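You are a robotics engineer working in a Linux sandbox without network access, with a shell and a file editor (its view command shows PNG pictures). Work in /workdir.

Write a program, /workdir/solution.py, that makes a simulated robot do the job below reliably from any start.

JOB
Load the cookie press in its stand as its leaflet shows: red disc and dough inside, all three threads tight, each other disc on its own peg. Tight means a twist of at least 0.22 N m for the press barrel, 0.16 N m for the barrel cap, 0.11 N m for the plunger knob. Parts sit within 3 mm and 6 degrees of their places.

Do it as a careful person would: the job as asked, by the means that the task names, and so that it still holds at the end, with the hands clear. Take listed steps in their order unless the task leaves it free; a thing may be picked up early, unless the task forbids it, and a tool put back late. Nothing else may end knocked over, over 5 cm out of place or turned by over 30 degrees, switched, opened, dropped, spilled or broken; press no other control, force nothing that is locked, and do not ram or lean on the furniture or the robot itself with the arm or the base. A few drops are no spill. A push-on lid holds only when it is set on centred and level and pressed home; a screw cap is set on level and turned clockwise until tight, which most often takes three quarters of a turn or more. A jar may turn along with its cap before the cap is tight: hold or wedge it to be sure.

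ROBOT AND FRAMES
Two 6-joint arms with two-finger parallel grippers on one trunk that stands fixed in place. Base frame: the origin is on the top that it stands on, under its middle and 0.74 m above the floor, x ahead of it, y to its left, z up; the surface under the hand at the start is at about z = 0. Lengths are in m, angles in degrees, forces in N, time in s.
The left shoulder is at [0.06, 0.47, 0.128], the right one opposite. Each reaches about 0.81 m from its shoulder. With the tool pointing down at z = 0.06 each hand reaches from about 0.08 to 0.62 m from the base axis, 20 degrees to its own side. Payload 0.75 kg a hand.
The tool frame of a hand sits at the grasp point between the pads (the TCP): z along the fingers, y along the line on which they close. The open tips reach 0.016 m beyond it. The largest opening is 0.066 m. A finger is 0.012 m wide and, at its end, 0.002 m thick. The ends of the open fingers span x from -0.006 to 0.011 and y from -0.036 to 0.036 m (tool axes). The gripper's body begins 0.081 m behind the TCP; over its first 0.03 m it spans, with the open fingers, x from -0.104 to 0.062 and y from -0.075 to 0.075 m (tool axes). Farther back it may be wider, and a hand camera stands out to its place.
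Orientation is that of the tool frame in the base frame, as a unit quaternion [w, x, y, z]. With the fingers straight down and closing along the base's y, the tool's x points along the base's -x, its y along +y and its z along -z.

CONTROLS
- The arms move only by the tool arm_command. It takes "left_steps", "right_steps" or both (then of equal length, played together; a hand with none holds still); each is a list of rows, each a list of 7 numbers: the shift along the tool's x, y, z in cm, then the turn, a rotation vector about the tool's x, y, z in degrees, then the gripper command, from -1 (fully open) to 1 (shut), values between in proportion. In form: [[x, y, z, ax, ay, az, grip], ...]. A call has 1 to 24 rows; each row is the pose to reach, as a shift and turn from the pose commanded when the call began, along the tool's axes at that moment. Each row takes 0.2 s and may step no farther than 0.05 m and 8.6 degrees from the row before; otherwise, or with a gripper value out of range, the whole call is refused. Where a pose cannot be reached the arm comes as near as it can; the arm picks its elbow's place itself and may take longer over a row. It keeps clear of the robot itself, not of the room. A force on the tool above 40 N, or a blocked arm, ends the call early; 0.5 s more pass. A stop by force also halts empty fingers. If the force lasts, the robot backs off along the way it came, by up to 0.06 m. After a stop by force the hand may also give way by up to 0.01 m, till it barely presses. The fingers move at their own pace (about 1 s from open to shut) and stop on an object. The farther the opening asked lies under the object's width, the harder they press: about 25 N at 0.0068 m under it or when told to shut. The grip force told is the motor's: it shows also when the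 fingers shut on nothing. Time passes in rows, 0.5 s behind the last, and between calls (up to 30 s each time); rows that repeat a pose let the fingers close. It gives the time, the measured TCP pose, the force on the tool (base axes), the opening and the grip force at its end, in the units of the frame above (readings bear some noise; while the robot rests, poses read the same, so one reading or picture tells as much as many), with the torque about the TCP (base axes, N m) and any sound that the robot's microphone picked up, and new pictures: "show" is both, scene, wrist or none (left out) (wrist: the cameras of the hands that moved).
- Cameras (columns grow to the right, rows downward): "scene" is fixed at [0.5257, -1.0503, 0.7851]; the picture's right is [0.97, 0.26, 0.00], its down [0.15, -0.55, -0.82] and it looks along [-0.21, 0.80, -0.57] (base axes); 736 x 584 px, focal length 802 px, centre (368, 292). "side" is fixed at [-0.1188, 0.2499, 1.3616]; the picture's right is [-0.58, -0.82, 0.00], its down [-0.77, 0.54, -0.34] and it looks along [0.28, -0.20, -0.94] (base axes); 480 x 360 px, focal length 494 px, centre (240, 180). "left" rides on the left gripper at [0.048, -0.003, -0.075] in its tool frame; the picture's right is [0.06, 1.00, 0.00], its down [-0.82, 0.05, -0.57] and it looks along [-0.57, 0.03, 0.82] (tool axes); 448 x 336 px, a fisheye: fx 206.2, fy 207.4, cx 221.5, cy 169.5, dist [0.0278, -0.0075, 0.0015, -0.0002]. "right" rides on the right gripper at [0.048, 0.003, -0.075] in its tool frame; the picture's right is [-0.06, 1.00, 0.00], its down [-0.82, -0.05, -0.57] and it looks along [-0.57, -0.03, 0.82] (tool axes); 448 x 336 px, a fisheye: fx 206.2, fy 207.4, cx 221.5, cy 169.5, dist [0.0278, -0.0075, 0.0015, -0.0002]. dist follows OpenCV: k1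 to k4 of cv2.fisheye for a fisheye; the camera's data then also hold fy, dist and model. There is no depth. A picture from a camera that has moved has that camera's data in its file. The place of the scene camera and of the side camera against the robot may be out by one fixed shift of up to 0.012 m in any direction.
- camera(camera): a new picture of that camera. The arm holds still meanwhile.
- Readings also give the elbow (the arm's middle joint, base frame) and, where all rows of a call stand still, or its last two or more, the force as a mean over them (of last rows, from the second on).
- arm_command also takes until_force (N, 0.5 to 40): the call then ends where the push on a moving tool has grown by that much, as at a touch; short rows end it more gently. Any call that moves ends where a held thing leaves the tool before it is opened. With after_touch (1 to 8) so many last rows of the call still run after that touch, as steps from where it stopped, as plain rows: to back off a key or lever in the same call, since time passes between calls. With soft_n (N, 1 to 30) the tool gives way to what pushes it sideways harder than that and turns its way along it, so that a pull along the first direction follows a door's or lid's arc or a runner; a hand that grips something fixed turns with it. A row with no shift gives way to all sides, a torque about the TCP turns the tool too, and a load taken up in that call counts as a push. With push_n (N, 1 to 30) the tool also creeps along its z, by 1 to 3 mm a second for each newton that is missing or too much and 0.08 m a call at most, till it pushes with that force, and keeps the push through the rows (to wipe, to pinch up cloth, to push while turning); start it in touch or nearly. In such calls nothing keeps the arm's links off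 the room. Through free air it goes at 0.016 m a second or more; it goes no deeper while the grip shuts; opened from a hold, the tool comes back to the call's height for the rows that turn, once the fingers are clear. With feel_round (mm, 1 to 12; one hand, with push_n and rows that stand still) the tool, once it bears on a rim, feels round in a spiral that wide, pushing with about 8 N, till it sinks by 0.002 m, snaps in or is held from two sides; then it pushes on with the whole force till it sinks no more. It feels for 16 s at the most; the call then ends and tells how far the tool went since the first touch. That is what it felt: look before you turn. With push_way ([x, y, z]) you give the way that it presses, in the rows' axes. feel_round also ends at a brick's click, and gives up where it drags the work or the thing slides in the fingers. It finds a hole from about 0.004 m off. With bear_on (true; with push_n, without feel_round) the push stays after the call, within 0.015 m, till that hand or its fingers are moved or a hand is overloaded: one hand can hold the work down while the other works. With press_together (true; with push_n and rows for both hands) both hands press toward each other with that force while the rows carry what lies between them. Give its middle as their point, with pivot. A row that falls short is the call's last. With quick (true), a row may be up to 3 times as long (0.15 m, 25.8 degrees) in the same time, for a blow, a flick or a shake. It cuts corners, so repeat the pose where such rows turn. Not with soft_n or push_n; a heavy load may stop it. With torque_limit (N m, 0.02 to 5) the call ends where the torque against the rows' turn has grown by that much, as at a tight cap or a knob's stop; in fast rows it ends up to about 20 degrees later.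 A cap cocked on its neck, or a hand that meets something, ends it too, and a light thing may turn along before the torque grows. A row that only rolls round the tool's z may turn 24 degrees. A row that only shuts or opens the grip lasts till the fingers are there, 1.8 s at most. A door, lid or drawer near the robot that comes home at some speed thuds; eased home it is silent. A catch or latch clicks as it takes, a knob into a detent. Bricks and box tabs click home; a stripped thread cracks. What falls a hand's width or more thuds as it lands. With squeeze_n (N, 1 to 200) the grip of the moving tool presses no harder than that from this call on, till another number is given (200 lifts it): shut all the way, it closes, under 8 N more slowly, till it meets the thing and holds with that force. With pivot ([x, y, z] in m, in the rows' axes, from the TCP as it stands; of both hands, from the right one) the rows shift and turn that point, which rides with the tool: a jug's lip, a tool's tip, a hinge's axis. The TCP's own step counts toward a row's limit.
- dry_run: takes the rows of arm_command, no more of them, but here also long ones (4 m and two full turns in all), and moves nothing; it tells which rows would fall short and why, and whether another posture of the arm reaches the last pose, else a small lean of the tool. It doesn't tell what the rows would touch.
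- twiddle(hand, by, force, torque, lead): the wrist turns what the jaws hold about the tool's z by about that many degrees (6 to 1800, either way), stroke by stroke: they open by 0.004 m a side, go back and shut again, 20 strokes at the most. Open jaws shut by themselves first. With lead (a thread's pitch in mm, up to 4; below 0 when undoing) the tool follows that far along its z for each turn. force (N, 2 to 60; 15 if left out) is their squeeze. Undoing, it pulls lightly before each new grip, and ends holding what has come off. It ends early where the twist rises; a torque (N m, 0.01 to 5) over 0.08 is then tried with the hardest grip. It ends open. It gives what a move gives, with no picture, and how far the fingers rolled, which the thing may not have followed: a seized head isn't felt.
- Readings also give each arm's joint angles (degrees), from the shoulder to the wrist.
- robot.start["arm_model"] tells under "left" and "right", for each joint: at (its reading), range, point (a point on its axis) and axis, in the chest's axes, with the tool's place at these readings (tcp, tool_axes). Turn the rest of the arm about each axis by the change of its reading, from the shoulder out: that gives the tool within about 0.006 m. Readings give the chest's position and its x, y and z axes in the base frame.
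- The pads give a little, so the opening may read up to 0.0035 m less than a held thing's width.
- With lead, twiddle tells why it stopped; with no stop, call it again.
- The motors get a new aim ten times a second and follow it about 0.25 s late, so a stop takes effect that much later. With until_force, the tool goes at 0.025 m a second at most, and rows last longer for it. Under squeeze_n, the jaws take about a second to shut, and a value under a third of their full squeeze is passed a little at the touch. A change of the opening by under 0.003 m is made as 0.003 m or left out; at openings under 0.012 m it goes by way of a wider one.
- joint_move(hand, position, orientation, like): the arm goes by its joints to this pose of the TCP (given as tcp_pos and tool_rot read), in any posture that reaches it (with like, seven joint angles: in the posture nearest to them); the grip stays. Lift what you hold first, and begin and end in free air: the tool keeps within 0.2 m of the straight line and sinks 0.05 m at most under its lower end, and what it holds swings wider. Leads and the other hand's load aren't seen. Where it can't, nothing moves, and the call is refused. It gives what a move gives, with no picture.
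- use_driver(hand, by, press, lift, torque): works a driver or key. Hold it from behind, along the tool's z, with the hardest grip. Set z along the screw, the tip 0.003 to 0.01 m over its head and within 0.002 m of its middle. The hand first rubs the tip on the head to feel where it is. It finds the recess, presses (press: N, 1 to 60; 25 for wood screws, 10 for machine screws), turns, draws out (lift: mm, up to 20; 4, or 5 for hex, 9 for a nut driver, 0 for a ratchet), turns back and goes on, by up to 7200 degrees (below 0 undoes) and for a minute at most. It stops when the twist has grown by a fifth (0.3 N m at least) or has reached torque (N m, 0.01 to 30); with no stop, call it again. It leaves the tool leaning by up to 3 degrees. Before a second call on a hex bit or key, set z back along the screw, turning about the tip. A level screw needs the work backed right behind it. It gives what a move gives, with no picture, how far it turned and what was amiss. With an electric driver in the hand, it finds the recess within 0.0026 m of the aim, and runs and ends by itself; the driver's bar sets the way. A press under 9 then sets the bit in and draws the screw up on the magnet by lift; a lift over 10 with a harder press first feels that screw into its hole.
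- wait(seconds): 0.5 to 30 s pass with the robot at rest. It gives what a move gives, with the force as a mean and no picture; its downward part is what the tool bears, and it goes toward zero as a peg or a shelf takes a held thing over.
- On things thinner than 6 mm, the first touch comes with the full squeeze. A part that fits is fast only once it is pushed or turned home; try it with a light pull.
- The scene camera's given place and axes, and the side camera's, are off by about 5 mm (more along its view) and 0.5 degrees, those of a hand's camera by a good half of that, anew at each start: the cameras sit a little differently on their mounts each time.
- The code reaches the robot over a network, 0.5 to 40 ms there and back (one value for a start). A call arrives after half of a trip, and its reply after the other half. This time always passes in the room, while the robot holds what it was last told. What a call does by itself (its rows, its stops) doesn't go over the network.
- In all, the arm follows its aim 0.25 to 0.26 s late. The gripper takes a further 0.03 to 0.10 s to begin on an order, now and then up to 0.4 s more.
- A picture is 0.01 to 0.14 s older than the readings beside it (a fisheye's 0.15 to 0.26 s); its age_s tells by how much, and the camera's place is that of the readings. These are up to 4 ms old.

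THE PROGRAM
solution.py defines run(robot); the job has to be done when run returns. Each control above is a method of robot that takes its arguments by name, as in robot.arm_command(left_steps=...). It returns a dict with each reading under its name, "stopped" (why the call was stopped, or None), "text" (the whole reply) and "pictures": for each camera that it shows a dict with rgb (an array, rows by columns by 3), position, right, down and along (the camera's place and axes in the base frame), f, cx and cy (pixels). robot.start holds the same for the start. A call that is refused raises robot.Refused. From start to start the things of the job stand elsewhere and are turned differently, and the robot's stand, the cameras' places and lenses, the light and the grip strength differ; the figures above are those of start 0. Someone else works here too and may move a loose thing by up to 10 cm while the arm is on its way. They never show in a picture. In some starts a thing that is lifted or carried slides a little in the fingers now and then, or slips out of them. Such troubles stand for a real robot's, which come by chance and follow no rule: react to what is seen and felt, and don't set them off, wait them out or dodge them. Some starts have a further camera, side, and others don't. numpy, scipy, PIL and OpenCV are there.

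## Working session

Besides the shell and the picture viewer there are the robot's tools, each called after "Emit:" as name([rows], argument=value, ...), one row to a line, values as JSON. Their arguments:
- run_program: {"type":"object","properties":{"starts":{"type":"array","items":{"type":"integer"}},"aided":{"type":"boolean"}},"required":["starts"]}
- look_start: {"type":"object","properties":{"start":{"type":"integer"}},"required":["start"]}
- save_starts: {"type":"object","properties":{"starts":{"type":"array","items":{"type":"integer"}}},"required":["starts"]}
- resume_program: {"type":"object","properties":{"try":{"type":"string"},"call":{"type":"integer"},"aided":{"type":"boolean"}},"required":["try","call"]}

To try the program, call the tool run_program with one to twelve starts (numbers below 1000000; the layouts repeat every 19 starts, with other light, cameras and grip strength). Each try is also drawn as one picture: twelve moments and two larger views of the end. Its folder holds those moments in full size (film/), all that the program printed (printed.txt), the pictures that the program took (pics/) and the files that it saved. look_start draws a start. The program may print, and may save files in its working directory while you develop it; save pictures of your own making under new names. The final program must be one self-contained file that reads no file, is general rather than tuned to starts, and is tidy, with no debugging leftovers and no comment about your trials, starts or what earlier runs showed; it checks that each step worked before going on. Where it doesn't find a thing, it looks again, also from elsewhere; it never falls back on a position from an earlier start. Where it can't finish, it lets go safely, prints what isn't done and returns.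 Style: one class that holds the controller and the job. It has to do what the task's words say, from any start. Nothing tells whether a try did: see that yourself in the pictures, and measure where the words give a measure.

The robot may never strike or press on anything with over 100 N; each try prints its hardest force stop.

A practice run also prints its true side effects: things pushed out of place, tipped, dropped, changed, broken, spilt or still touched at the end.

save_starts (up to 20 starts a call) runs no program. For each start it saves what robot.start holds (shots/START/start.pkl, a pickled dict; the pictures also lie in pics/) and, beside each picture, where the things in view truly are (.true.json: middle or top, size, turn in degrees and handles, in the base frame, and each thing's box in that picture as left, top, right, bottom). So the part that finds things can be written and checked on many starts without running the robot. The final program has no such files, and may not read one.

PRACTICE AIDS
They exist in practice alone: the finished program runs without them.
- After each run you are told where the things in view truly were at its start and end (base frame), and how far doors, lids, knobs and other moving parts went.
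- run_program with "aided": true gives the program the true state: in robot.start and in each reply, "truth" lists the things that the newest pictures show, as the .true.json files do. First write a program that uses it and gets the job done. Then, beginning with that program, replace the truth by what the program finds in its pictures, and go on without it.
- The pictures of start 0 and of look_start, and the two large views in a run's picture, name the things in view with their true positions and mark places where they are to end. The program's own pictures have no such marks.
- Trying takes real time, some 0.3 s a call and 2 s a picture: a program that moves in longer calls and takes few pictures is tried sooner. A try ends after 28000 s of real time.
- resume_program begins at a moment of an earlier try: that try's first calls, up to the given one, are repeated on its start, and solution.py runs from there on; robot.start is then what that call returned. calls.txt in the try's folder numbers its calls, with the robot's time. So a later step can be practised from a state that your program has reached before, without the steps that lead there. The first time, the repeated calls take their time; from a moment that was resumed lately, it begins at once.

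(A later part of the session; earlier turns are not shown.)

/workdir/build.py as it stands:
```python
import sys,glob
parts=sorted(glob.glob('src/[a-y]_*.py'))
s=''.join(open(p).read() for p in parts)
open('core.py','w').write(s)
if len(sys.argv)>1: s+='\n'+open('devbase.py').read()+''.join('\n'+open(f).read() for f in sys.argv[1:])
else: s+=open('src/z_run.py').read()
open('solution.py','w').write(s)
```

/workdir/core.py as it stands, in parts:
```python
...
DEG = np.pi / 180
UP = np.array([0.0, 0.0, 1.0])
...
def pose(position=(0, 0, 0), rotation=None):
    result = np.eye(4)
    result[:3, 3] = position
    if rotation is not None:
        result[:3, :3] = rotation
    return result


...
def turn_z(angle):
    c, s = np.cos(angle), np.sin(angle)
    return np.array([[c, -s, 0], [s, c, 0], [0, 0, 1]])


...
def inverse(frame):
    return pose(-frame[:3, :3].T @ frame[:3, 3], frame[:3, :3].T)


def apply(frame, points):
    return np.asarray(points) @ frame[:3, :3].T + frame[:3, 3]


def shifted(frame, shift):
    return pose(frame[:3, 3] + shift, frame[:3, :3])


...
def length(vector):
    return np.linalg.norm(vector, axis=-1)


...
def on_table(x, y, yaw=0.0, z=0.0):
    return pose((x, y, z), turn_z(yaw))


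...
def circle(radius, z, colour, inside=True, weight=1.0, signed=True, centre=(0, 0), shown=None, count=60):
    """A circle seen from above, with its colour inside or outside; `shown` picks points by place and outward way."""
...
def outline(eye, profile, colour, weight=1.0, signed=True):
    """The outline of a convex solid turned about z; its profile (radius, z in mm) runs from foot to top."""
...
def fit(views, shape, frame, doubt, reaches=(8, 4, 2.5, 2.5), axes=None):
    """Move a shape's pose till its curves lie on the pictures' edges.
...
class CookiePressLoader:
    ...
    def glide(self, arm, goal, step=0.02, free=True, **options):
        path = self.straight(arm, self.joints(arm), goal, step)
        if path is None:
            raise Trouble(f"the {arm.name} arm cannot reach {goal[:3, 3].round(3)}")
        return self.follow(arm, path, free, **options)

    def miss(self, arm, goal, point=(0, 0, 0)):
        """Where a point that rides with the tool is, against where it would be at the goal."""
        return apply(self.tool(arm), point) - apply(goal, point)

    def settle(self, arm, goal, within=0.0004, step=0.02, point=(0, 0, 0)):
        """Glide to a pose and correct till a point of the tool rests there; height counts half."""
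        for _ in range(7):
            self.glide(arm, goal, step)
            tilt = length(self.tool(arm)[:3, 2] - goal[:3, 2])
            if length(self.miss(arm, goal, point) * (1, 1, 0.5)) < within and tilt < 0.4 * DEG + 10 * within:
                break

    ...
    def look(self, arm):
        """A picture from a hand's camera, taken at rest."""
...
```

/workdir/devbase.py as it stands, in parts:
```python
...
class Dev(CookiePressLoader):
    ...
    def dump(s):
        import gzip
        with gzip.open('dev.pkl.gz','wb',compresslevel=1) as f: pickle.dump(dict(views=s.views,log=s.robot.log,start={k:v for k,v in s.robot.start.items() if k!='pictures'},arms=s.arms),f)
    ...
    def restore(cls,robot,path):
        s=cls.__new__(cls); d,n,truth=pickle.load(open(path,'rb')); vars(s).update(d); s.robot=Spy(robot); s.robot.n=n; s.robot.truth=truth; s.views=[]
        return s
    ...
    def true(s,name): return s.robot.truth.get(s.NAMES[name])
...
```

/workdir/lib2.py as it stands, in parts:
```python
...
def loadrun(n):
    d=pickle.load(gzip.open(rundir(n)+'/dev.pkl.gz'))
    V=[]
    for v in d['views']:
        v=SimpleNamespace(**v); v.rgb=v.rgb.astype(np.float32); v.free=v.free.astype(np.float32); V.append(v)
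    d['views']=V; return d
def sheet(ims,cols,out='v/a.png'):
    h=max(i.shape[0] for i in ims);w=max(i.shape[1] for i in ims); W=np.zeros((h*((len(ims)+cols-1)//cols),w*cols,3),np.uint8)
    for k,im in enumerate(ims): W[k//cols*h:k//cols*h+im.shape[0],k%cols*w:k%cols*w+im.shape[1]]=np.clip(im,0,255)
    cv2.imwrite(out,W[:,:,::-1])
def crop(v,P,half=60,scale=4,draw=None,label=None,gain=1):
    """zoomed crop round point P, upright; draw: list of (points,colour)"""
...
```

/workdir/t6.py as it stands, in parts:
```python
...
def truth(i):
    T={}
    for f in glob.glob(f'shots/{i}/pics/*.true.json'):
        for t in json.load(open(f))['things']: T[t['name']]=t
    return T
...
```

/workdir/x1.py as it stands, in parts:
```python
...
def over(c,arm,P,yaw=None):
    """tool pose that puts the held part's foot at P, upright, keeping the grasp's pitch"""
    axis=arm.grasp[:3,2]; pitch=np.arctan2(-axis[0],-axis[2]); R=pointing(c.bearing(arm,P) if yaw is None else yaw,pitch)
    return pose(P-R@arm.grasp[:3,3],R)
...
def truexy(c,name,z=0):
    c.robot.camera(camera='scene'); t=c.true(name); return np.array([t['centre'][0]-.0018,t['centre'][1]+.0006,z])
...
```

Emit:
resume_program(try="041_start0", call=631, aided=true)

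```text
start 0: the program ran to its end; ended at 718 s after 102 calls; force stops 0; side effects: press knob is still touched; picture: runs/043_start0/film.png
truly, at the start (base frame, m): press stand middle [0.207, -0.053, 0.028], turned 155.0 degrees; nose ring middle [0.43, 0.34, 0.01], turned -38.0 degrees; blue disc middle [0.234, -0.242, 0.016], turned -112.0 degrees; red disc middle [0.302, -0.269, 0.016], turned -112.0 degrees; green disc middle [0.371, -0.297, 0.016], turned -112.0 degrees; yellow disc middle [0.44, -0.324, 0.016], turned -112.0 degrees; chilled dough log middle [0.257, 0.248, 0.034], turned -75.0 degrees; press plunger middle [0.138, 0.116, 0.045], turned 68.0 degrees; press barrel middle [0.481, 0.205, 0.026], turned -3.0 degrees; barrel cap middle [0.26, 0.122, 0.009], turned 176.0 degrees; plunger knob middle [0.39, 0.127, 0.016], turned -73.0 degrees; white saucer middle [0.257, 0.248, 0.007], turned -75.0 degrees; ribbed drainer middle [0.337, -0.283, 0.007], turned -112.0 degrees; press leaflet middle [0.634, -0.03, 0.133], turned -90.0 degrees
truly, at the end (base frame, m): press stand middle [0.211, -0.051, 0.028], turned 156.0 degrees; nose ring middle [0.273, -0.079, 0.032], turned -79.0 degrees; blue disc middle [0.234, -0.242, 0.016], turned -112.0 degrees; red disc middle [0.272, -0.078, 0.028], turned -97.0 degrees; green disc middle [0.371, -0.297, 0.016], turned -112.0 degrees; yellow disc middle [0.44, -0.324, 0.016], turned -112.0 degrees; chilled dough log middle [0.272, -0.081, 0.061], turned -143.0 degrees; press plunger middle [0.274, -0.079, 0.136], turned 33.0 degrees; press barrel middle [0.273, -0.079, 0.081], turned -87.0 degrees; barrel cap middle [0.273, -0.079, 0.128], turned -55.0 degrees; plunger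 knob middle [0.27, -0.079, 0.204], turned -97.0 degrees; sugar bee middle [0.305, -0.58, 0.038], turned 0.0 degrees; sugar bee middle [0.253, -0.58, 0.038], turned 0.0 degrees; cake pillar middle [0.357, -0.58, 0.05], turned -90.0 degrees; ribbed drainer middle [0.337, -0.283, 0.007], turned -112.0 degrees; sugar bee middle [0.305, -0.635, 0.038], turned 0.0 degrees
644.0 knob
0 0 before [0. 1.] 0.186 after [0. 1.] 0.176 tilt 1 1 0.09 miss [-0.12  0.15  2.64] [1.8, -5.2, 1.9]
1 0 before [0. 1.] 0.186 after [-1.  1.] 0.177 tilt 1 1 0.091 miss [0.21 0.39 3.03] [2.1, -5.3, 1.1]
1 120 before [0. 1.] 0.185 after [0. 1.] 0.177 tilt 1 1 0.091 miss [ 0.09 -0.4   3.25] [2.3, -5.6, 0.5]
1.5 240 before [0. 1.] 0.185 after [0. 1.] 0.177 tilt 1 1 0.091 miss [-0.03  0.5   3.32] [1.6, -3.6, -1.0]
1.5 60 before [-1.  1.] 0.185 after [0. 2.] 0.178 tilt 2 2 0.092 miss [1.03 0.59 4.53] [1.7, -5.0, -0.8]
2 180 before [-1.  1.] 0.185 after [0. 1.] 0.177 tilt 2 2 0.091 miss [-0.39 -0.51  3.94] [1.8, -5.2, 1.5]
2 300 before [0. 2.] 0.185 after [0. 2.] 0.176 tilt 2 2 0.091 miss [-2.8  -1.02  3.64] [0.8, -5.9, 1.6]
2.5 90 before [-1.  3.] 0.185 after [0. 3.] 0.177 tilt 4 4 0.091 miss [-0.78  0.91  4.86] [0.0, -6.1, 2.2]
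3 0 before [7. 6.] 0.184 after [7. 7.] 0.178 tilt 3 0 0.089 miss [1.7  0.97 5.34] [1.3, -3.2, 2.9]
3 210 before [-2.  0.] 0.185 after [-4.  0.] 0.178 tilt 3 0 0.089 miss [-0.13  0.12  5.55] [1.8, -5.3, 3.5]
```

Emit:
resume_program(try="041_start0", call=469, aided=true)

```text
start 0: the program ran to its end; ended at 565 s after 117 calls; force stops 0; side effects: press cap is still touched; picture: runs/044_start0/film.png
truly, at the start (base frame, m): press stand middle [0.207, -0.053, 0.028], turned 155.0 degrees; nose ring middle [0.43, 0.34, 0.01], turned -38.0 degrees; blue disc middle [0.234, -0.242, 0.016], turned -112.0 degrees; red disc middle [0.302, -0.269, 0.016], turned -112.0 degrees; green disc middle [0.371, -0.297, 0.016], turned -112.0 degrees; yellow disc middle [0.44, -0.324, 0.016], turned -112.0 degrees; chilled dough log middle [0.257, 0.248, 0.034], turned -75.0 degrees; press plunger middle [0.138, 0.116, 0.045], turned 68.0 degrees; press barrel middle [0.481, 0.205, 0.026], turned -3.0 degrees; barrel cap middle [0.26, 0.122, 0.009], turned 176.0 degrees; plunger knob middle [0.39, 0.127, 0.016], turned -73.0 degrees; white saucer middle [0.257, 0.248, 0.007], turned -75.0 degrees; ribbed drainer middle [0.337, -0.283, 0.007], turned -112.0 degrees; press leaflet middle [0.634, -0.03, 0.133], turned -90.0 degrees
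truly, at the end (base frame, m): press stand middle [0.208, -0.051, 0.028], turned 156.0 degrees; nose ring middle [0.271, -0.08, 0.032], turned -34.0 degrees; blue disc middle [0.234, -0.242, 0.016], turned -112.0 degrees; red disc middle [0.27, -0.08, 0.028], turned -51.0 degrees; green disc middle [0.371, -0.297, 0.016], turned -112.0 degrees; yellow disc middle [0.44, -0.324, 0.016], turned -112.0 degrees; chilled dough log middle [0.271, -0.082, 0.061], turned -97.0 degrees; press plunger middle [0.27, -0.08, 0.136], turned 77.0 degrees; press barrel middle [0.271, -0.08, 0.081], turned -41.0 degrees; barrel cap middle [0.268, -0.082, 0.19], turned 166.0 degrees; plunger knob middle [0.39, 0.127, 0.016], turned -73.0 degrees; sugar bee middle [0.305, -0.58, 0.038], turned 0.0 degrees; sugar bee middle [0.253, -0.58, 0.038], turned 0.0 degrees; cake pillar middle [0.357, -0.58, 0.05], turned -90.0 degrees; ribbed drainer middle [0.337, -0.283, 0.007], turned -112.0 degrees; sugar bee middle [0.305, -0.635, 0.038], turned 0.0 degrees
473.0 cap
0 0 before [0. 2.] 0.175 after [1. 2.] 0.16 tilt 0 0 0.091 miss [0.93 0.5  1.19] [2.9, -4.7, 0.7]
1 0 before [2. 1.] 0.176 after [1. 1.] 0.161 tilt 0 0 0.091 miss [-0.63 -0.03  1.69] [2.0, -3.5, 0.9]
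1 120 before [0. 1.] 0.178 after [-1.  2.] 0.162 tilt 0 0 0.091 miss [-0.93  0.19  3.21] [1.0, -4.0, 0.4]
1.5 240 before [-1.  0.] 0.177 after [-2. -1.] 0.164 tilt 1 0 0.091 miss [-1.46 -0.04  5.78] [0.0, -3.4, 0.3]
1.5 60 before [1. 3.] 0.177 after [1. 2.] 0.158 tilt 0 0 0.091 miss [-0.49 -0.15 -0.81] [0.5, -1.2, 2.5]
2 180 before [-1.  0.] 0.181 after [-2.  2.] 0.157 tilt 0 0 0.091 miss [-0.34  2.35 -1.59] [0.3, -1.3, 1.1]
2 300 before [1. 0.] 0.175 after [0. 2.] 0.16 tilt 0 0 0.091 miss [-0.91  2.34  1.71] [2.1, -5.2, 0.5]
2.5 90 before [-1.  3.] 0.174 after [0. 3.] 0.16 tilt 0 0 0.091 miss [-0.72 -0.65  1.8 ] [2.7, -4.7, 1.1]
3 0 before [3. 1.] 0.177 after [4. 1.] 0.159 tilt 1 0 0.091 miss [ 0.05 -0.23  0.4 ] [1.3, -5.2, 0.7]
3 210 before [-3.  1.] 0.177 after [-2. -1.] 0.162 tilt 0 0 0.091 miss [-0.04 -0.47  3.9 ] [2.2, -4.1, 1.6]
```

Emit:
resume_program(try="041_start0", call=423, aided=true)

```text
start 0: the program ran to its end; ended at 517 s after 113 calls; force stops 0; side effects: press plunger is still touched; picture: runs/045_start0/film.png
truly, at the start (base frame, m): press stand middle [0.207, -0.053, 0.028], turned 155.0 degrees; nose ring middle [0.43, 0.34, 0.01], turned -38.0 degrees; blue disc middle [0.234, -0.242, 0.016], turned -112.0 degrees; red disc middle [0.302, -0.269, 0.016], turned -112.0 degrees; green disc middle [0.371, -0.297, 0.016], turned -112.0 degrees; yellow disc middle [0.44, -0.324, 0.016], turned -112.0 degrees; chilled dough log middle [0.257, 0.248, 0.034], turned -75.0 degrees; press plunger middle [0.138, 0.116, 0.045], turned 68.0 degrees; press barrel middle [0.481, 0.205, 0.026], turned -3.0 degrees; barrel cap middle [0.26, 0.122, 0.009], turned 176.0 degrees; plunger knob middle [0.39, 0.127, 0.016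], turned -73.0 degrees; white saucer middle [0.257, 0.248, 0.007], turned -75.0 degrees; ribbed drainer middle [0.337, -0.283, 0.007], turned -112.0 degrees; press leaflet middle [0.634, -0.03, 0.133], turned -90.0 degrees
truly, at the end (base frame, m): press stand middle [0.208, -0.051, 0.028], turned 156.0 degrees; nose ring middle [0.27, -0.078, 0.032], turned -33.0 degrees; blue disc middle [0.234, -0.242, 0.016], turned -112.0 degrees; red disc middle [0.269, -0.078, 0.028], turned -51.0 degrees; green disc middle [0.371, -0.297, 0.016], turned -112.0 degrees; yellow disc middle [0.44, -0.324, 0.016], turned -112.0 degrees; chilled dough log middle [0.271, -0.08, 0.061], turned -97.0 degrees; press plunger middle [0.268, -0.079, 0.185], turned 77.0 degrees; press barrel middle [0.27, -0.078, 0.081], turned -40.0 degrees; barrel cap middle [0.26, 0.122, 0.009], turned 176.0 degrees; plunger knob middle [0.39, 0.127, 0.016], turned -73.0 degrees; sugar bee middle [0.305, -0.58, 0.038], turned 0.0 degrees; sugar bee middle [0.253, -0.58, 0.038], turned 0.0 degrees; cake pillar middle [0.357, -0.58, 0.05], turned -90.0 degrees; ribbed drainer middle [0.337, -0.283, 0.007], turned -112.0 degrees; sugar bee middle [0.305, -0.635, 0.038], turned 0.0 degrees
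431.6 plunger
0 0 before [1. 0.] 0.133 after [0. 1.] 0.121 tilt 0 0 0.031 miss [-0.3   0.52 -0.13] [3.6, -6.2, 0.6]
1 0 before [ 2. -1.] 0.135 after [1. 0.] 0.118 tilt 1 0 0.031 miss [-0.5  -0.64 -2.46] [2.3, -4.7, 0.4]
1 120 before [0. 1.] 0.134 after [0. 1.] 0.12 tilt 1 0 0.031 miss [-0.06  0.39 -1.14] [2.8, -5.1, 0.1]
1.5 240 before [-1. -1.] 0.135 after [ 0. -2.] 0.129 tilt 2 0 0.031 miss [1.01 0.06 9.06] [1.7, -4.5, 3.9]
1.5 60 before [1. 1.] 0.135 after [1. 1.] 0.122 tilt 1 0 0.031 miss [-0.74 -0.26  1.05] [2.0, -5.0, 0.7]
2 180 before [-2. -1.] 0.136 after [-2. -2.] 0.13 tilt 1 0 0.031 miss [ 0.13 -1.1   9.54] [0.6, -4.8, 3.9]
2 300 before [ 0. -1.] 0.135 after [ 1. -2.] 0.13 tilt 2 0 0.031 miss [-0.86 -0.16  9.33] [1.0, -2.9, 4.4]
2.5 90 before [0. 4.] 0.133 after [0. 3.] 0.131 tilt 0 0 0.031 miss [-0.08  0.01  9.78] [2.1, -3.8, 3.8]
3 0 before [3. 0.] 0.134 after [ 4. -1.] 0.131 tilt 0 0 0.031 miss [ 0.42 -1.31  9.65] [0.8, -3.5, 1.8]
3 210 before [-2. -2.] 0.136 after [-2. -1.] 0.131 tilt 0 0 0.031 miss [0.02 0.31 9.56] [2.5, -5.0, 2.3]
```

```bash
cd /workdir && cat > e4.py <<'EOF'
def run(robot):
    which='knob'
    c=Dev.restore(robot,'/workdir/runs/030_start0/ck_knob.pkl'); L,R=c.arms
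    def tip():
        c.robot.camera(camera='scene'); k,p=c.true('knob'),c.true('plunger'); return (np.array(k['centre'])-p['centre'])[:2]*1000,k['foot_top_z'][0],p['foot_top_z'],k['tilt'],p['tilt']
    try:
        P=truexy(c,'plunger')
        for d,a in ((3.5,0),(3,180),(2.5,90),(2.5,270),(2,0),(2,180),(1.5,270),(1.5,90),(1,0),(0,0)):
            g=over(c,L,P+.181*UP+d/1000*turn_z(a*DEG)[:,0]); c.settle(L,shifted(g,.004*UP),point=L.grasp[:3,3]); b=tip()
            c.glide(L,shifted(g,-.011*UP),step=.003,free=False); m=c.miss(L,shifted(g,-.011*UP))*1000; f=c.reply['left_wrist_force']; x=tip(); c.look(L); c.views[-1]['tag']=f'{d} {a}'
            c.glide(L,shifted(g,.008*UP),free=False); u=tip()
            print(d,a,'before',*b,'| down',*x,m,f[2],'| up',*u)
    except Exception: traceback.print_exc(file=sys.stdout,chain=False)
    c.dump()
EOF
python3 build.py x1.py e4.py
```

```text
(no output)
```

Emit:
resume_program(try="043_start0", call=631, aided=true)

```text
start 0: the program ran to its end; ended at 736 s after 128 calls; force stops 0; side effects: press knob is still touched; picture: runs/046_start0/film.png
truly, at the start (base frame, m): press stand middle [0.207, -0.053, 0.028], turned 155.0 degrees; nose ring middle [0.43, 0.34, 0.01], turned -38.0 degrees; blue disc middle [0.234, -0.242, 0.016], turned -112.0 degrees; red disc middle [0.302, -0.269, 0.016], turned -112.0 degrees; green disc middle [0.371, -0.297, 0.016], turned -112.0 degrees; yellow disc middle [0.44, -0.324, 0.016], turned -112.0 degrees; chilled dough log middle [0.257, 0.248, 0.034], turned -75.0 degrees; press plunger middle [0.138, 0.116, 0.045], turned 68.0 degrees; press barrel middle [0.481, 0.205, 0.026], turned -3.0 degrees; barrel cap middle [0.26, 0.122, 0.009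], turned 176.0 degrees; plunger knob middle [0.39, 0.127, 0.016], turned -73.0 degrees; white saucer middle [0.257, 0.248, 0.007], turned -75.0 degrees; ribbed drainer middle [0.337, -0.283, 0.007], turned -112.0 degrees; press leaflet middle [0.634, -0.03, 0.133], turned -90.0 degrees
truly, at the end (base frame, m): press stand middle [0.209, -0.052, 0.028], turned 155.0 degrees; nose ring middle [0.272, -0.08, 0.032], turned -78.0 degrees; blue disc middle [0.234, -0.242, 0.016], turned -112.0 degrees; red disc middle [0.271, -0.079, 0.028], turned -96.0 degrees; green disc middle [0.371, -0.297, 0.016], turned -112.0 degrees; yellow disc middle [0.44, -0.324, 0.016], turned -112.0 degrees; chilled dough log middle [0.272, -0.082, 0.061], turned -142.0 degrees; press plunger middle [0.271, -0.08, 0.151], turned 34.0 degrees; press barrel middle [0.272, -0.08, 0.081], turned -86.0 degrees; barrel cap middle [0.272, -0.08, 0.128], turned -54.0 degrees; plunger knob middle [0.271, -0.08, 0.207], turned -97.0 degrees; sugar bee middle [0.305, -0.58, 0.038], turned 0.0 degrees; sugar bee middle [0.253, -0.58, 0.038], turned 0.0 degrees; cake pillar middle [0.357, -0.58, 0.05], turned -90.0 degrees; ribbed drainer middle [0.337, -0.283, 0.007], turned -112.0 degrees; sugar bee middle [0.305, -0.635, 0.038], turned 0.0 degrees
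3.5 0 before [3. 1.] 0.188 [0.091, 0.181] 0 0 | down [4. 1.] 0.178 [0.088, 0.178] 1 0 [-0.31 -0.19  7.  ] 1.9 | up [4. 0.] 0.19 [0.091, 0.181] 1 0
3 180 before [-3.  1.] 0.186 [0.091, 0.181] 0 0 | down [-3.  1.] 0.178 [0.089, 0.179] 1 0 [-0.12 -0.42  7.8 ] 1.8 | up [-3.  0.] 0.19 [0.091, 0.181] 0 0
2.5 90 before [0. 4.] 0.186 [0.091, 0.181] 0 0 | down [0. 4.] 0.178 [0.088, 0.178] 1 0 [-0.52  0.47  7.04] 3.5 | up [0. 4.] 0.19 [0.091, 0.181] 0 0
2.5 270 before [ 0. -1.] 0.186 [0.091, 0.181] 0 0 | down [0. 0.] 0.177 [0.091, 0.181] 0 0 [-0.23  0.87  5.79] 3.6 | up [0. 0.] 0.188 [0.102, 0.193] 1 1
2 0 before [0. 0.] 0.186 [0.1, 0.19] 0 0 | down [0. 0.] 0.177 [0.091, 0.181] 0 0 [-0.23  0.11  5.93] 2.3 | up [0. 0.] 0.189 [0.103, 0.194] 0 0
2 180 before [ 0. -1.] 0.187 [0.101, 0.192] 0 0 | down [-1.  0.] 0.177 [0.091, 0.181] 0 0 [-0.13  1.21  5.82] 2.0 | up [ 1. -1.] 0.186 [0.1, 0.191] 1 1
1.5 270 before [0. 0.] 0.19 [0.104, 0.194] 0 0 | down [0. 1.] 0.176 [0.09, 0.18] 0 0 [-0.08  2.07  5.13] 1.7 | up [0. 0.] 0.186 [0.1, 0.191] 0 0
1.5 90 before [ 0. -1.] 0.183 [0.097, 0.188] 0 0 | down [0. 1.] 0.177 [0.091, 0.181] 0 0 [ 0.39 -0.02  5.81] 2.3 | up [1. 0.] 0.189 [0.103, 0.193] 0 0
1 0 before [0. 0.] 0.186 [0.1, 0.19] 0 0 | down [0. 0.] 0.177 [0.091, 0.181] 1 0 [-0.27  0.04  6.03] 1.5 | up [0. 1.] 0.192 [0.107, 0.197] 0 0
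0 0 before [ 0. -1.] 0.186 [0.1, 0.19] 0 0 | down [0. 0.] 0.177 [0.091, 0.181] 0 0 [1.09 0.08 5.82] 0.6 | up [0. 0.] 0.192 [0.106, 0.196] 0 0
```

```bash
cd /workdir && cat > t18.py <<'EOF'
from lib2 import *
ims=[]
for r,idx in ((24,(-2,-1)),(27,None),(28,None),(29,None),(30,None),(46,(0,3))):
    V=loadrun(r)['views']
    for k,v in enumerate(V):
        if idx is not None and k not in [i%len(V) for i in idx]: continue
        if getattr(v,'tag','') in('dough','plunger','cap','knob','held'): continue
        im=np.ascontiguousarray(np.clip(v.rgb*1.15,0,255).astype(np.uint8)[::-1,::-1][20:,54:-54]); cv2.putText(im,f'{r}/{k} {v.arm[0]} {v.held}',(3,14),0,.5,(255,255,0),1); ims.append(im)
print(len(ims)); sheet(ims,6)
EOF
python3 t18.py
```

```text
25
```

View /workdir/v/a.png

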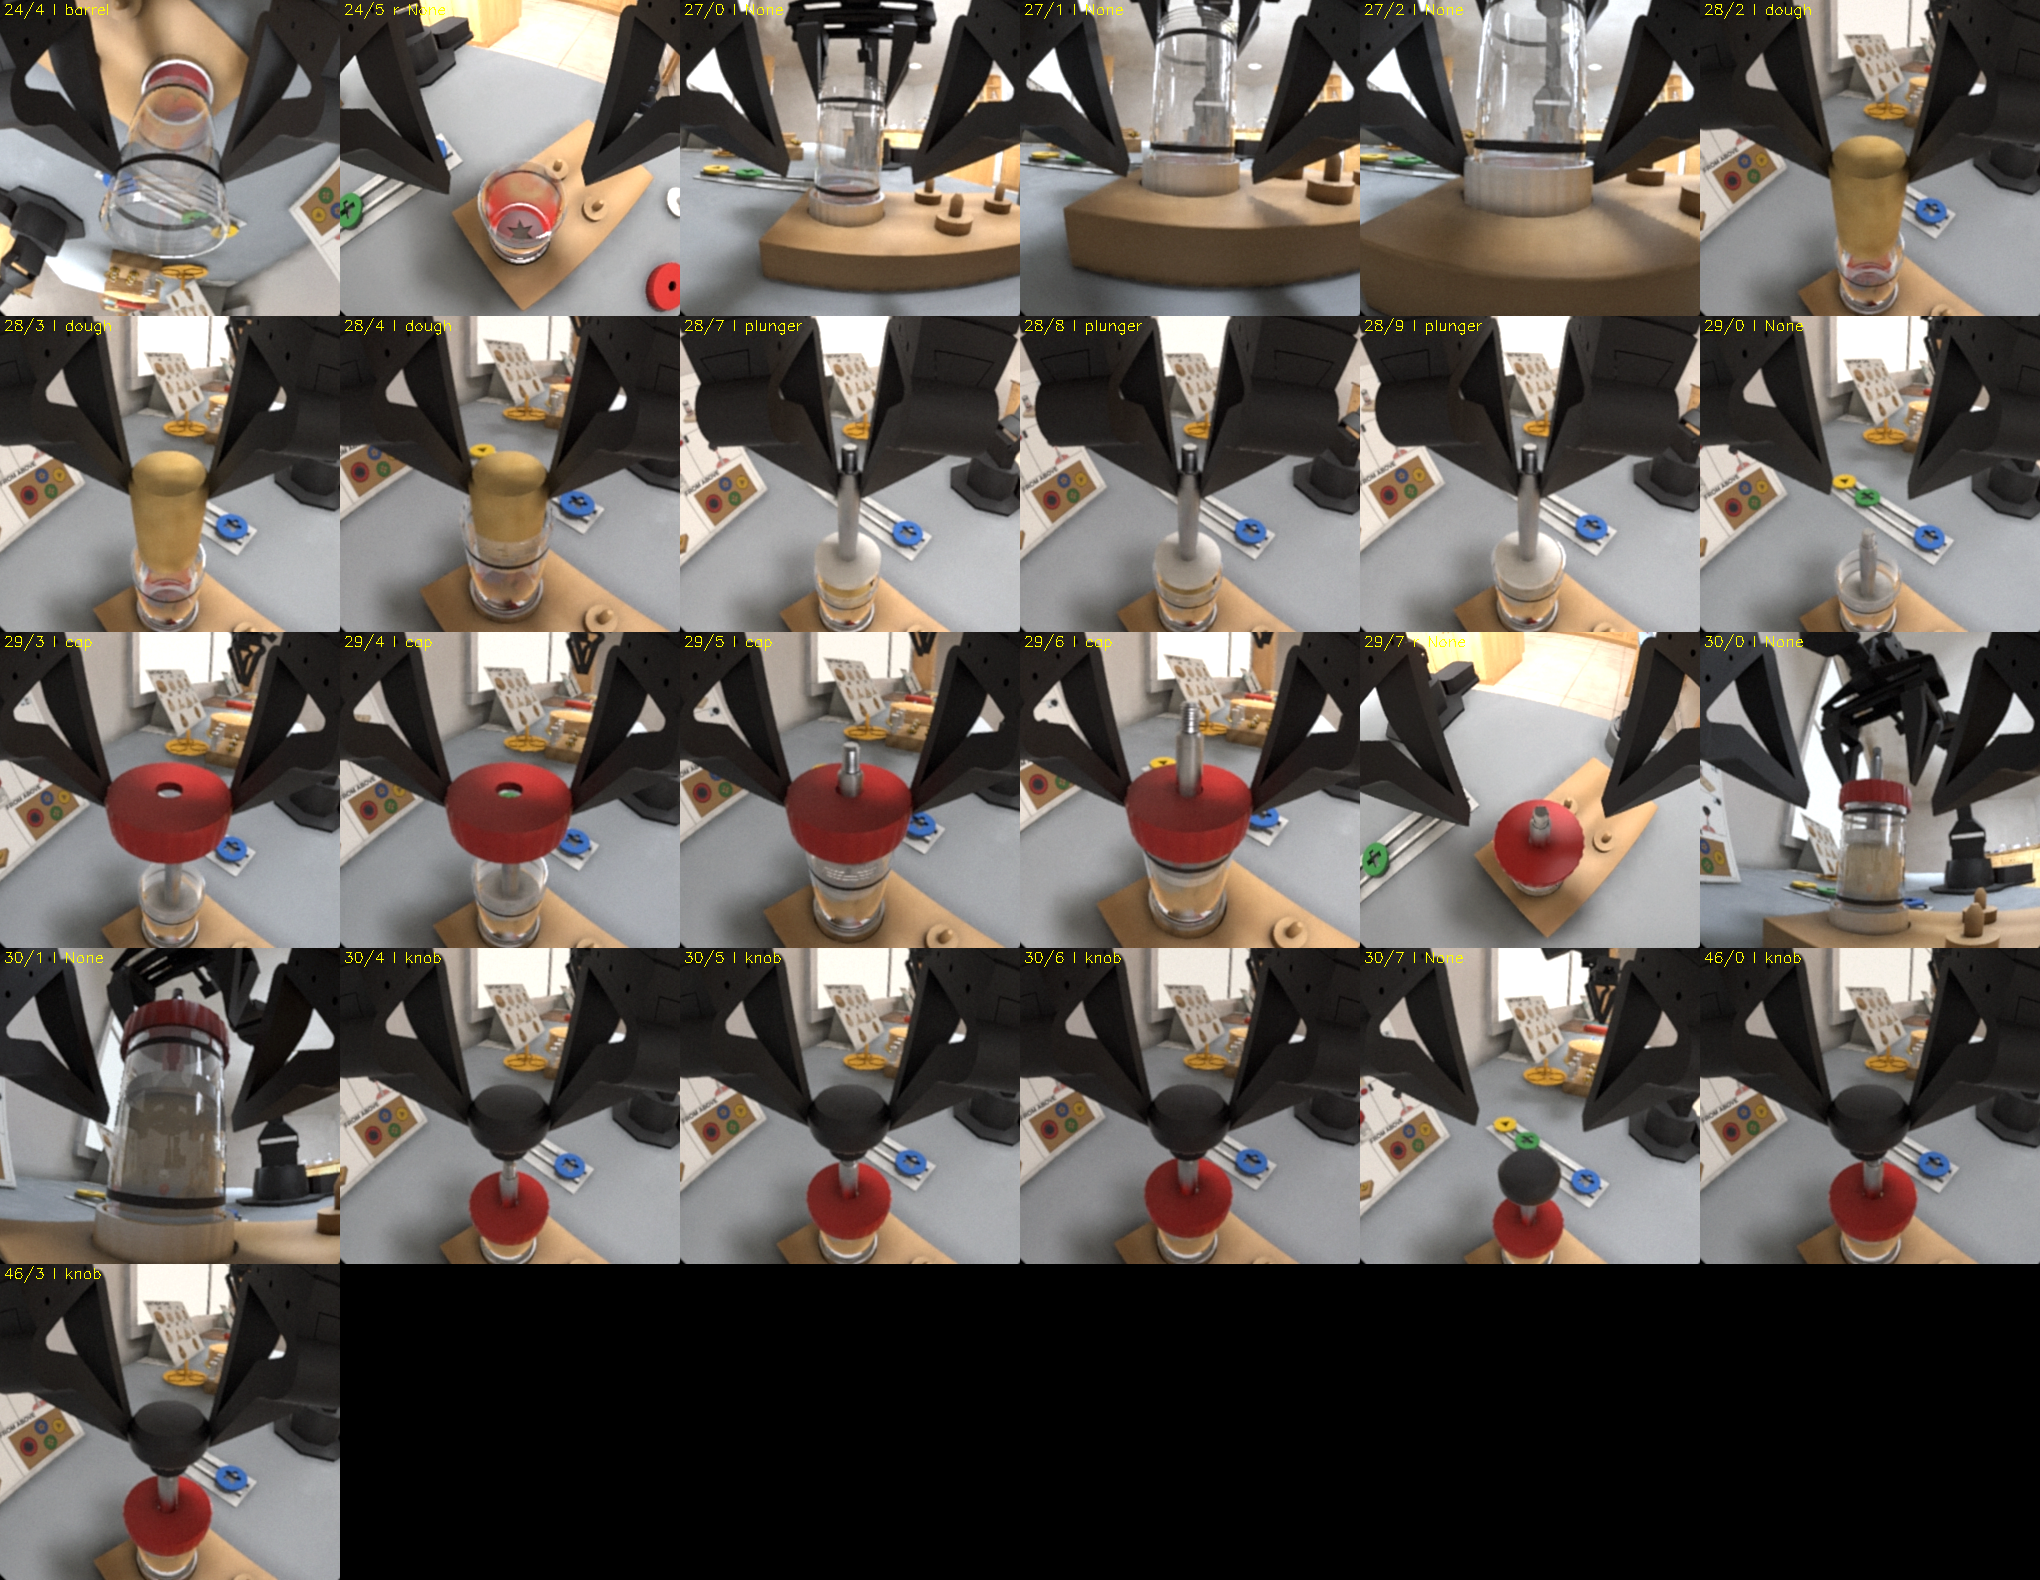

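```bash
cd /workdir && cat > t18.py <<'EOF'
from lib2 import *
ims=[]
def ax(v,z): t=v.truth['press plunger']['centre']; return np.array([t[0]-.0018,t[1]+.0006,z])
def ruler(v):
    P=ax(v,0); side=np.cross(UP,v.pose[:3,3]-P); side/=length(side)
    return [([P+z*UP+.024*side for z in np.arange(.14,.211,.01)],(255,255,0))]
for r,ks in ((30,(4,5,7)),(29,(0,6,7)),(32,None),(31,None)):
    V=loadrun(r)['views']
    for k,v in enumerate(V):
        if ks is None or k in ks: ims.append(crop(v,ax(v,.178),60,4,draw=ruler(v),label=f'{r}/{k} {v.arm[0]}',gain=1.4))
print(len(ims)); sheet(ims[:12],4)
EOF
python3 t18.py
```

```text
9
```

View /workdir/v/a.png

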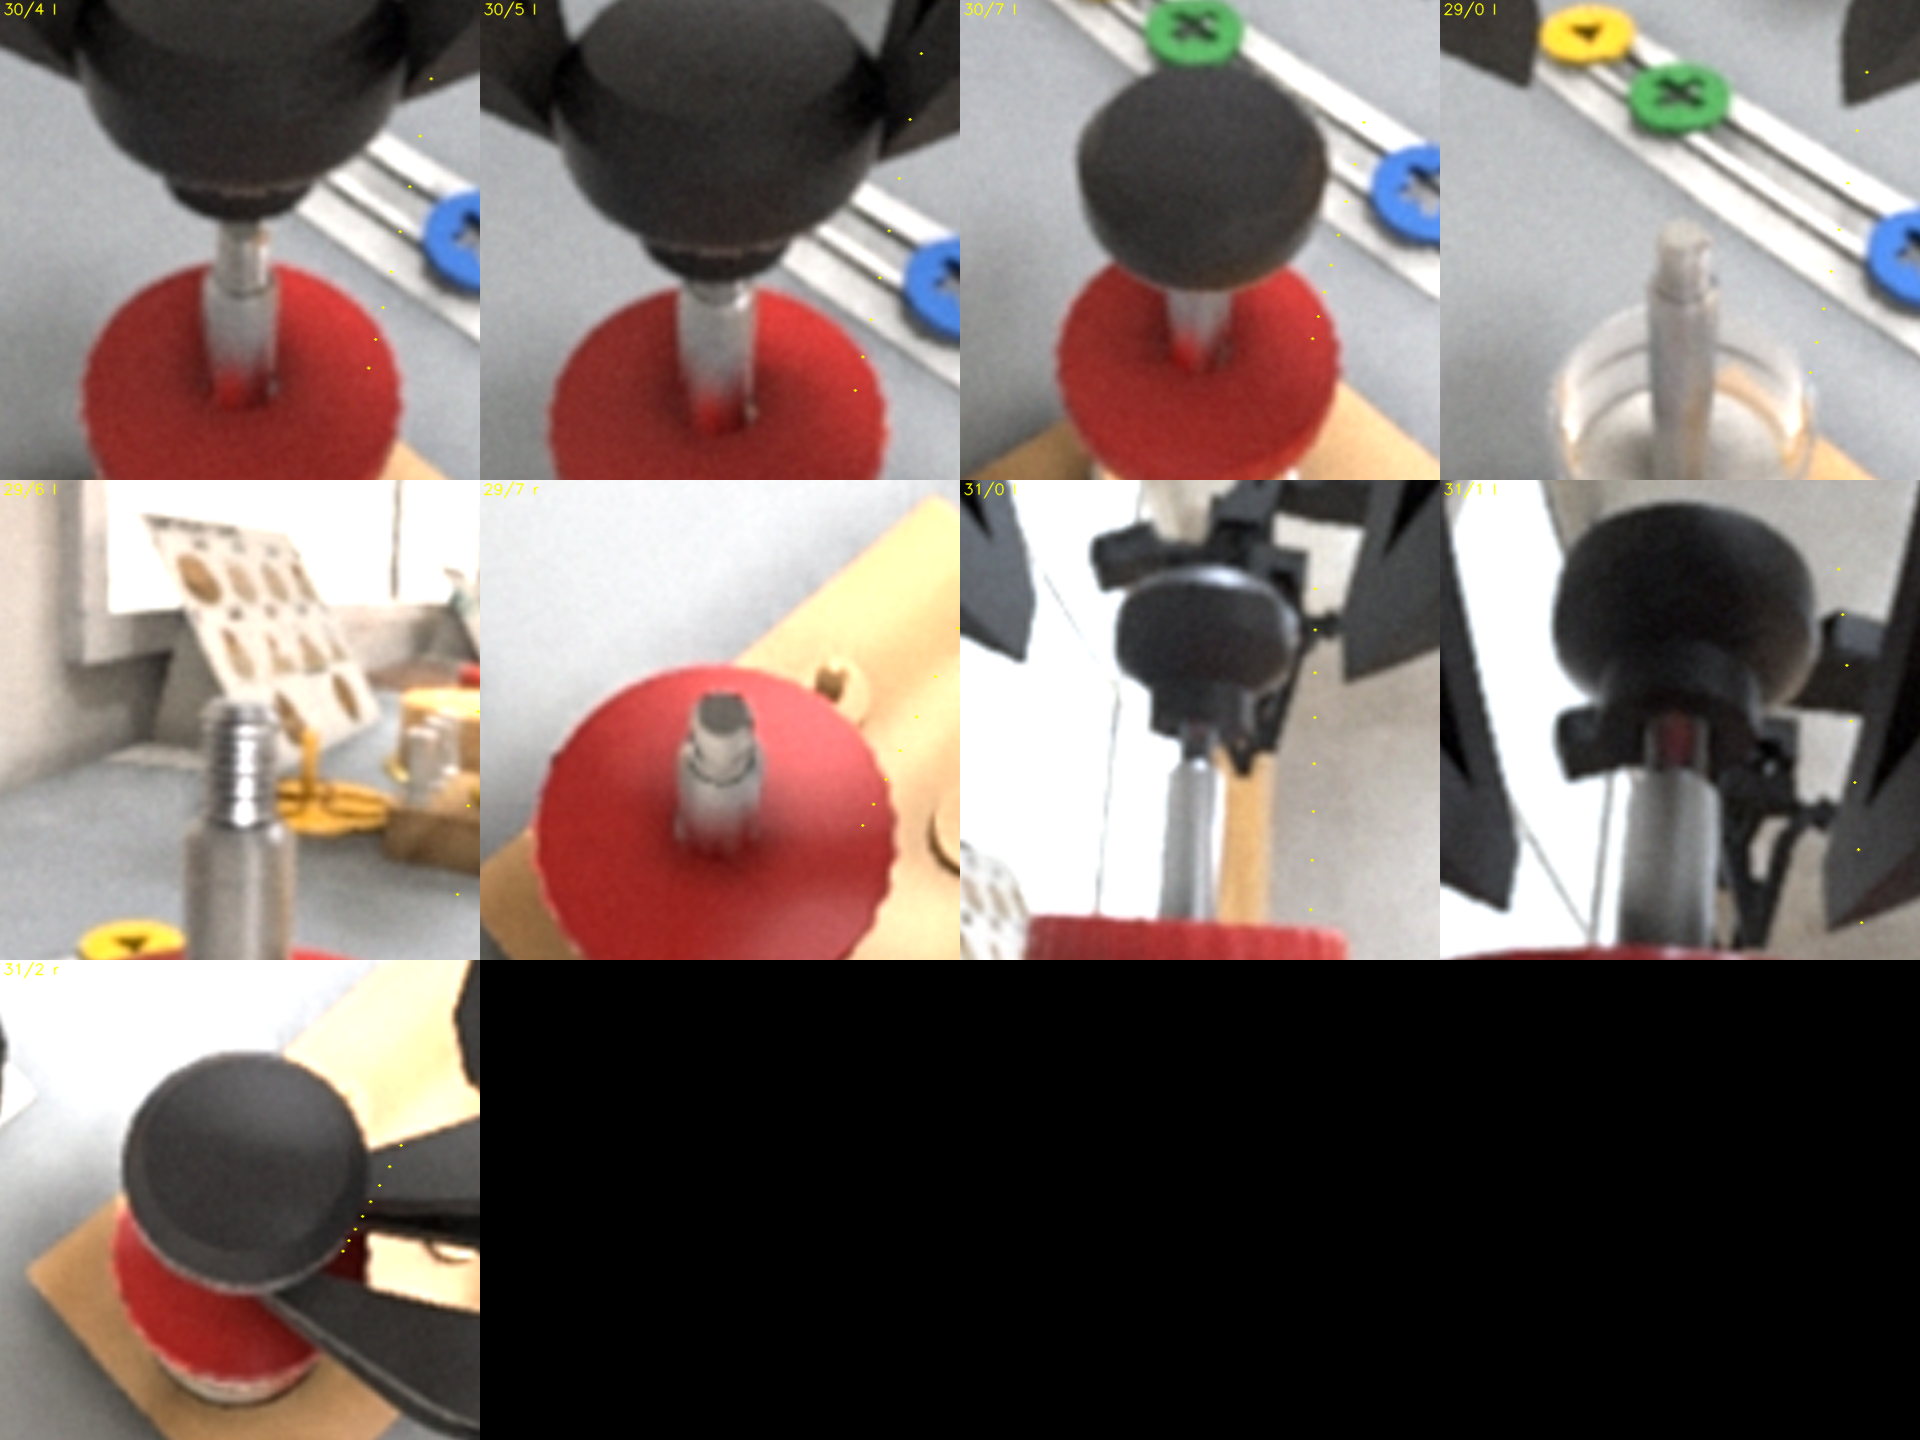

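```bash
cd /workdir && cat > t19.py <<'EOF'
from lib2 import *
def knob(eye,P=[(12,10),(17,13),(19.8,18),(19.8,24),(18,28.5),(15,31)]):
    def clear(points,outward):
        through=points+(eye-points)*((0.017-points[:,2])/(eye[2]-points[:,2]))[:,None]
        return (length(through[:,:2])>0.0205)&(((eye-points)*outward).sum(1)>0)
    return outline(eye,P,'dark')+[circle(.0115,0,'dark',shown=clear,count=30)]
ims=[]
for r,k,z in ((30,4,None),(30,7,.177),(31,0,.177),(31,1,.177),(31,2,.177),(30,2,0)):
    v=loadrun(r)['views'][k]; t=v.truth['plunger knob']; F=on_table(t['centre'][0]-.0018,t['centre'][1]+.0006,z=t['foot_top_z'][0]-.0005)
    R=fit([v],knob,F,[.003,.003,.002,.02,.02,1e-4]); print(r,k,(R.pose[:3,3]-F[:3,3])*1000,R.pose[:2,2]/DEG,round(R.share,2),R.visible)
    C=knob(apply(inverse(R.pose),v.pose[:3,3])); ims.append(crop(v,apply(R.pose,(0,0,.015)),55,5,draw=[(apply(R.pose,c.points),(0,255,0)) for c in C if len(c.points)],gain=1.6))
sheet(ims,3)
EOF
python3 t19.py
```

```text
30 4 [ 0.3  -2.19 -1.55] [-1.29  3.1 ] 0.88 51.0
30 7 [ 0.32 -1.36 -1.  ] [-0.16  1.43] 0.81 59.0
31 0 [-0.07  0.67 -4.97] [-0.56 -0.46] 0.46 71.0
31 1 [ 0.91 -2.16  0.56] [0.47 0.96] 0.53 58.0
31 2 [-1.15  0.09 -1.81] [-0.03 -0.21] 0.88 50.0
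30 2 [ 0.6  -0.75 -1.42] [-0.14 -0.02] 0.84 58.0
```

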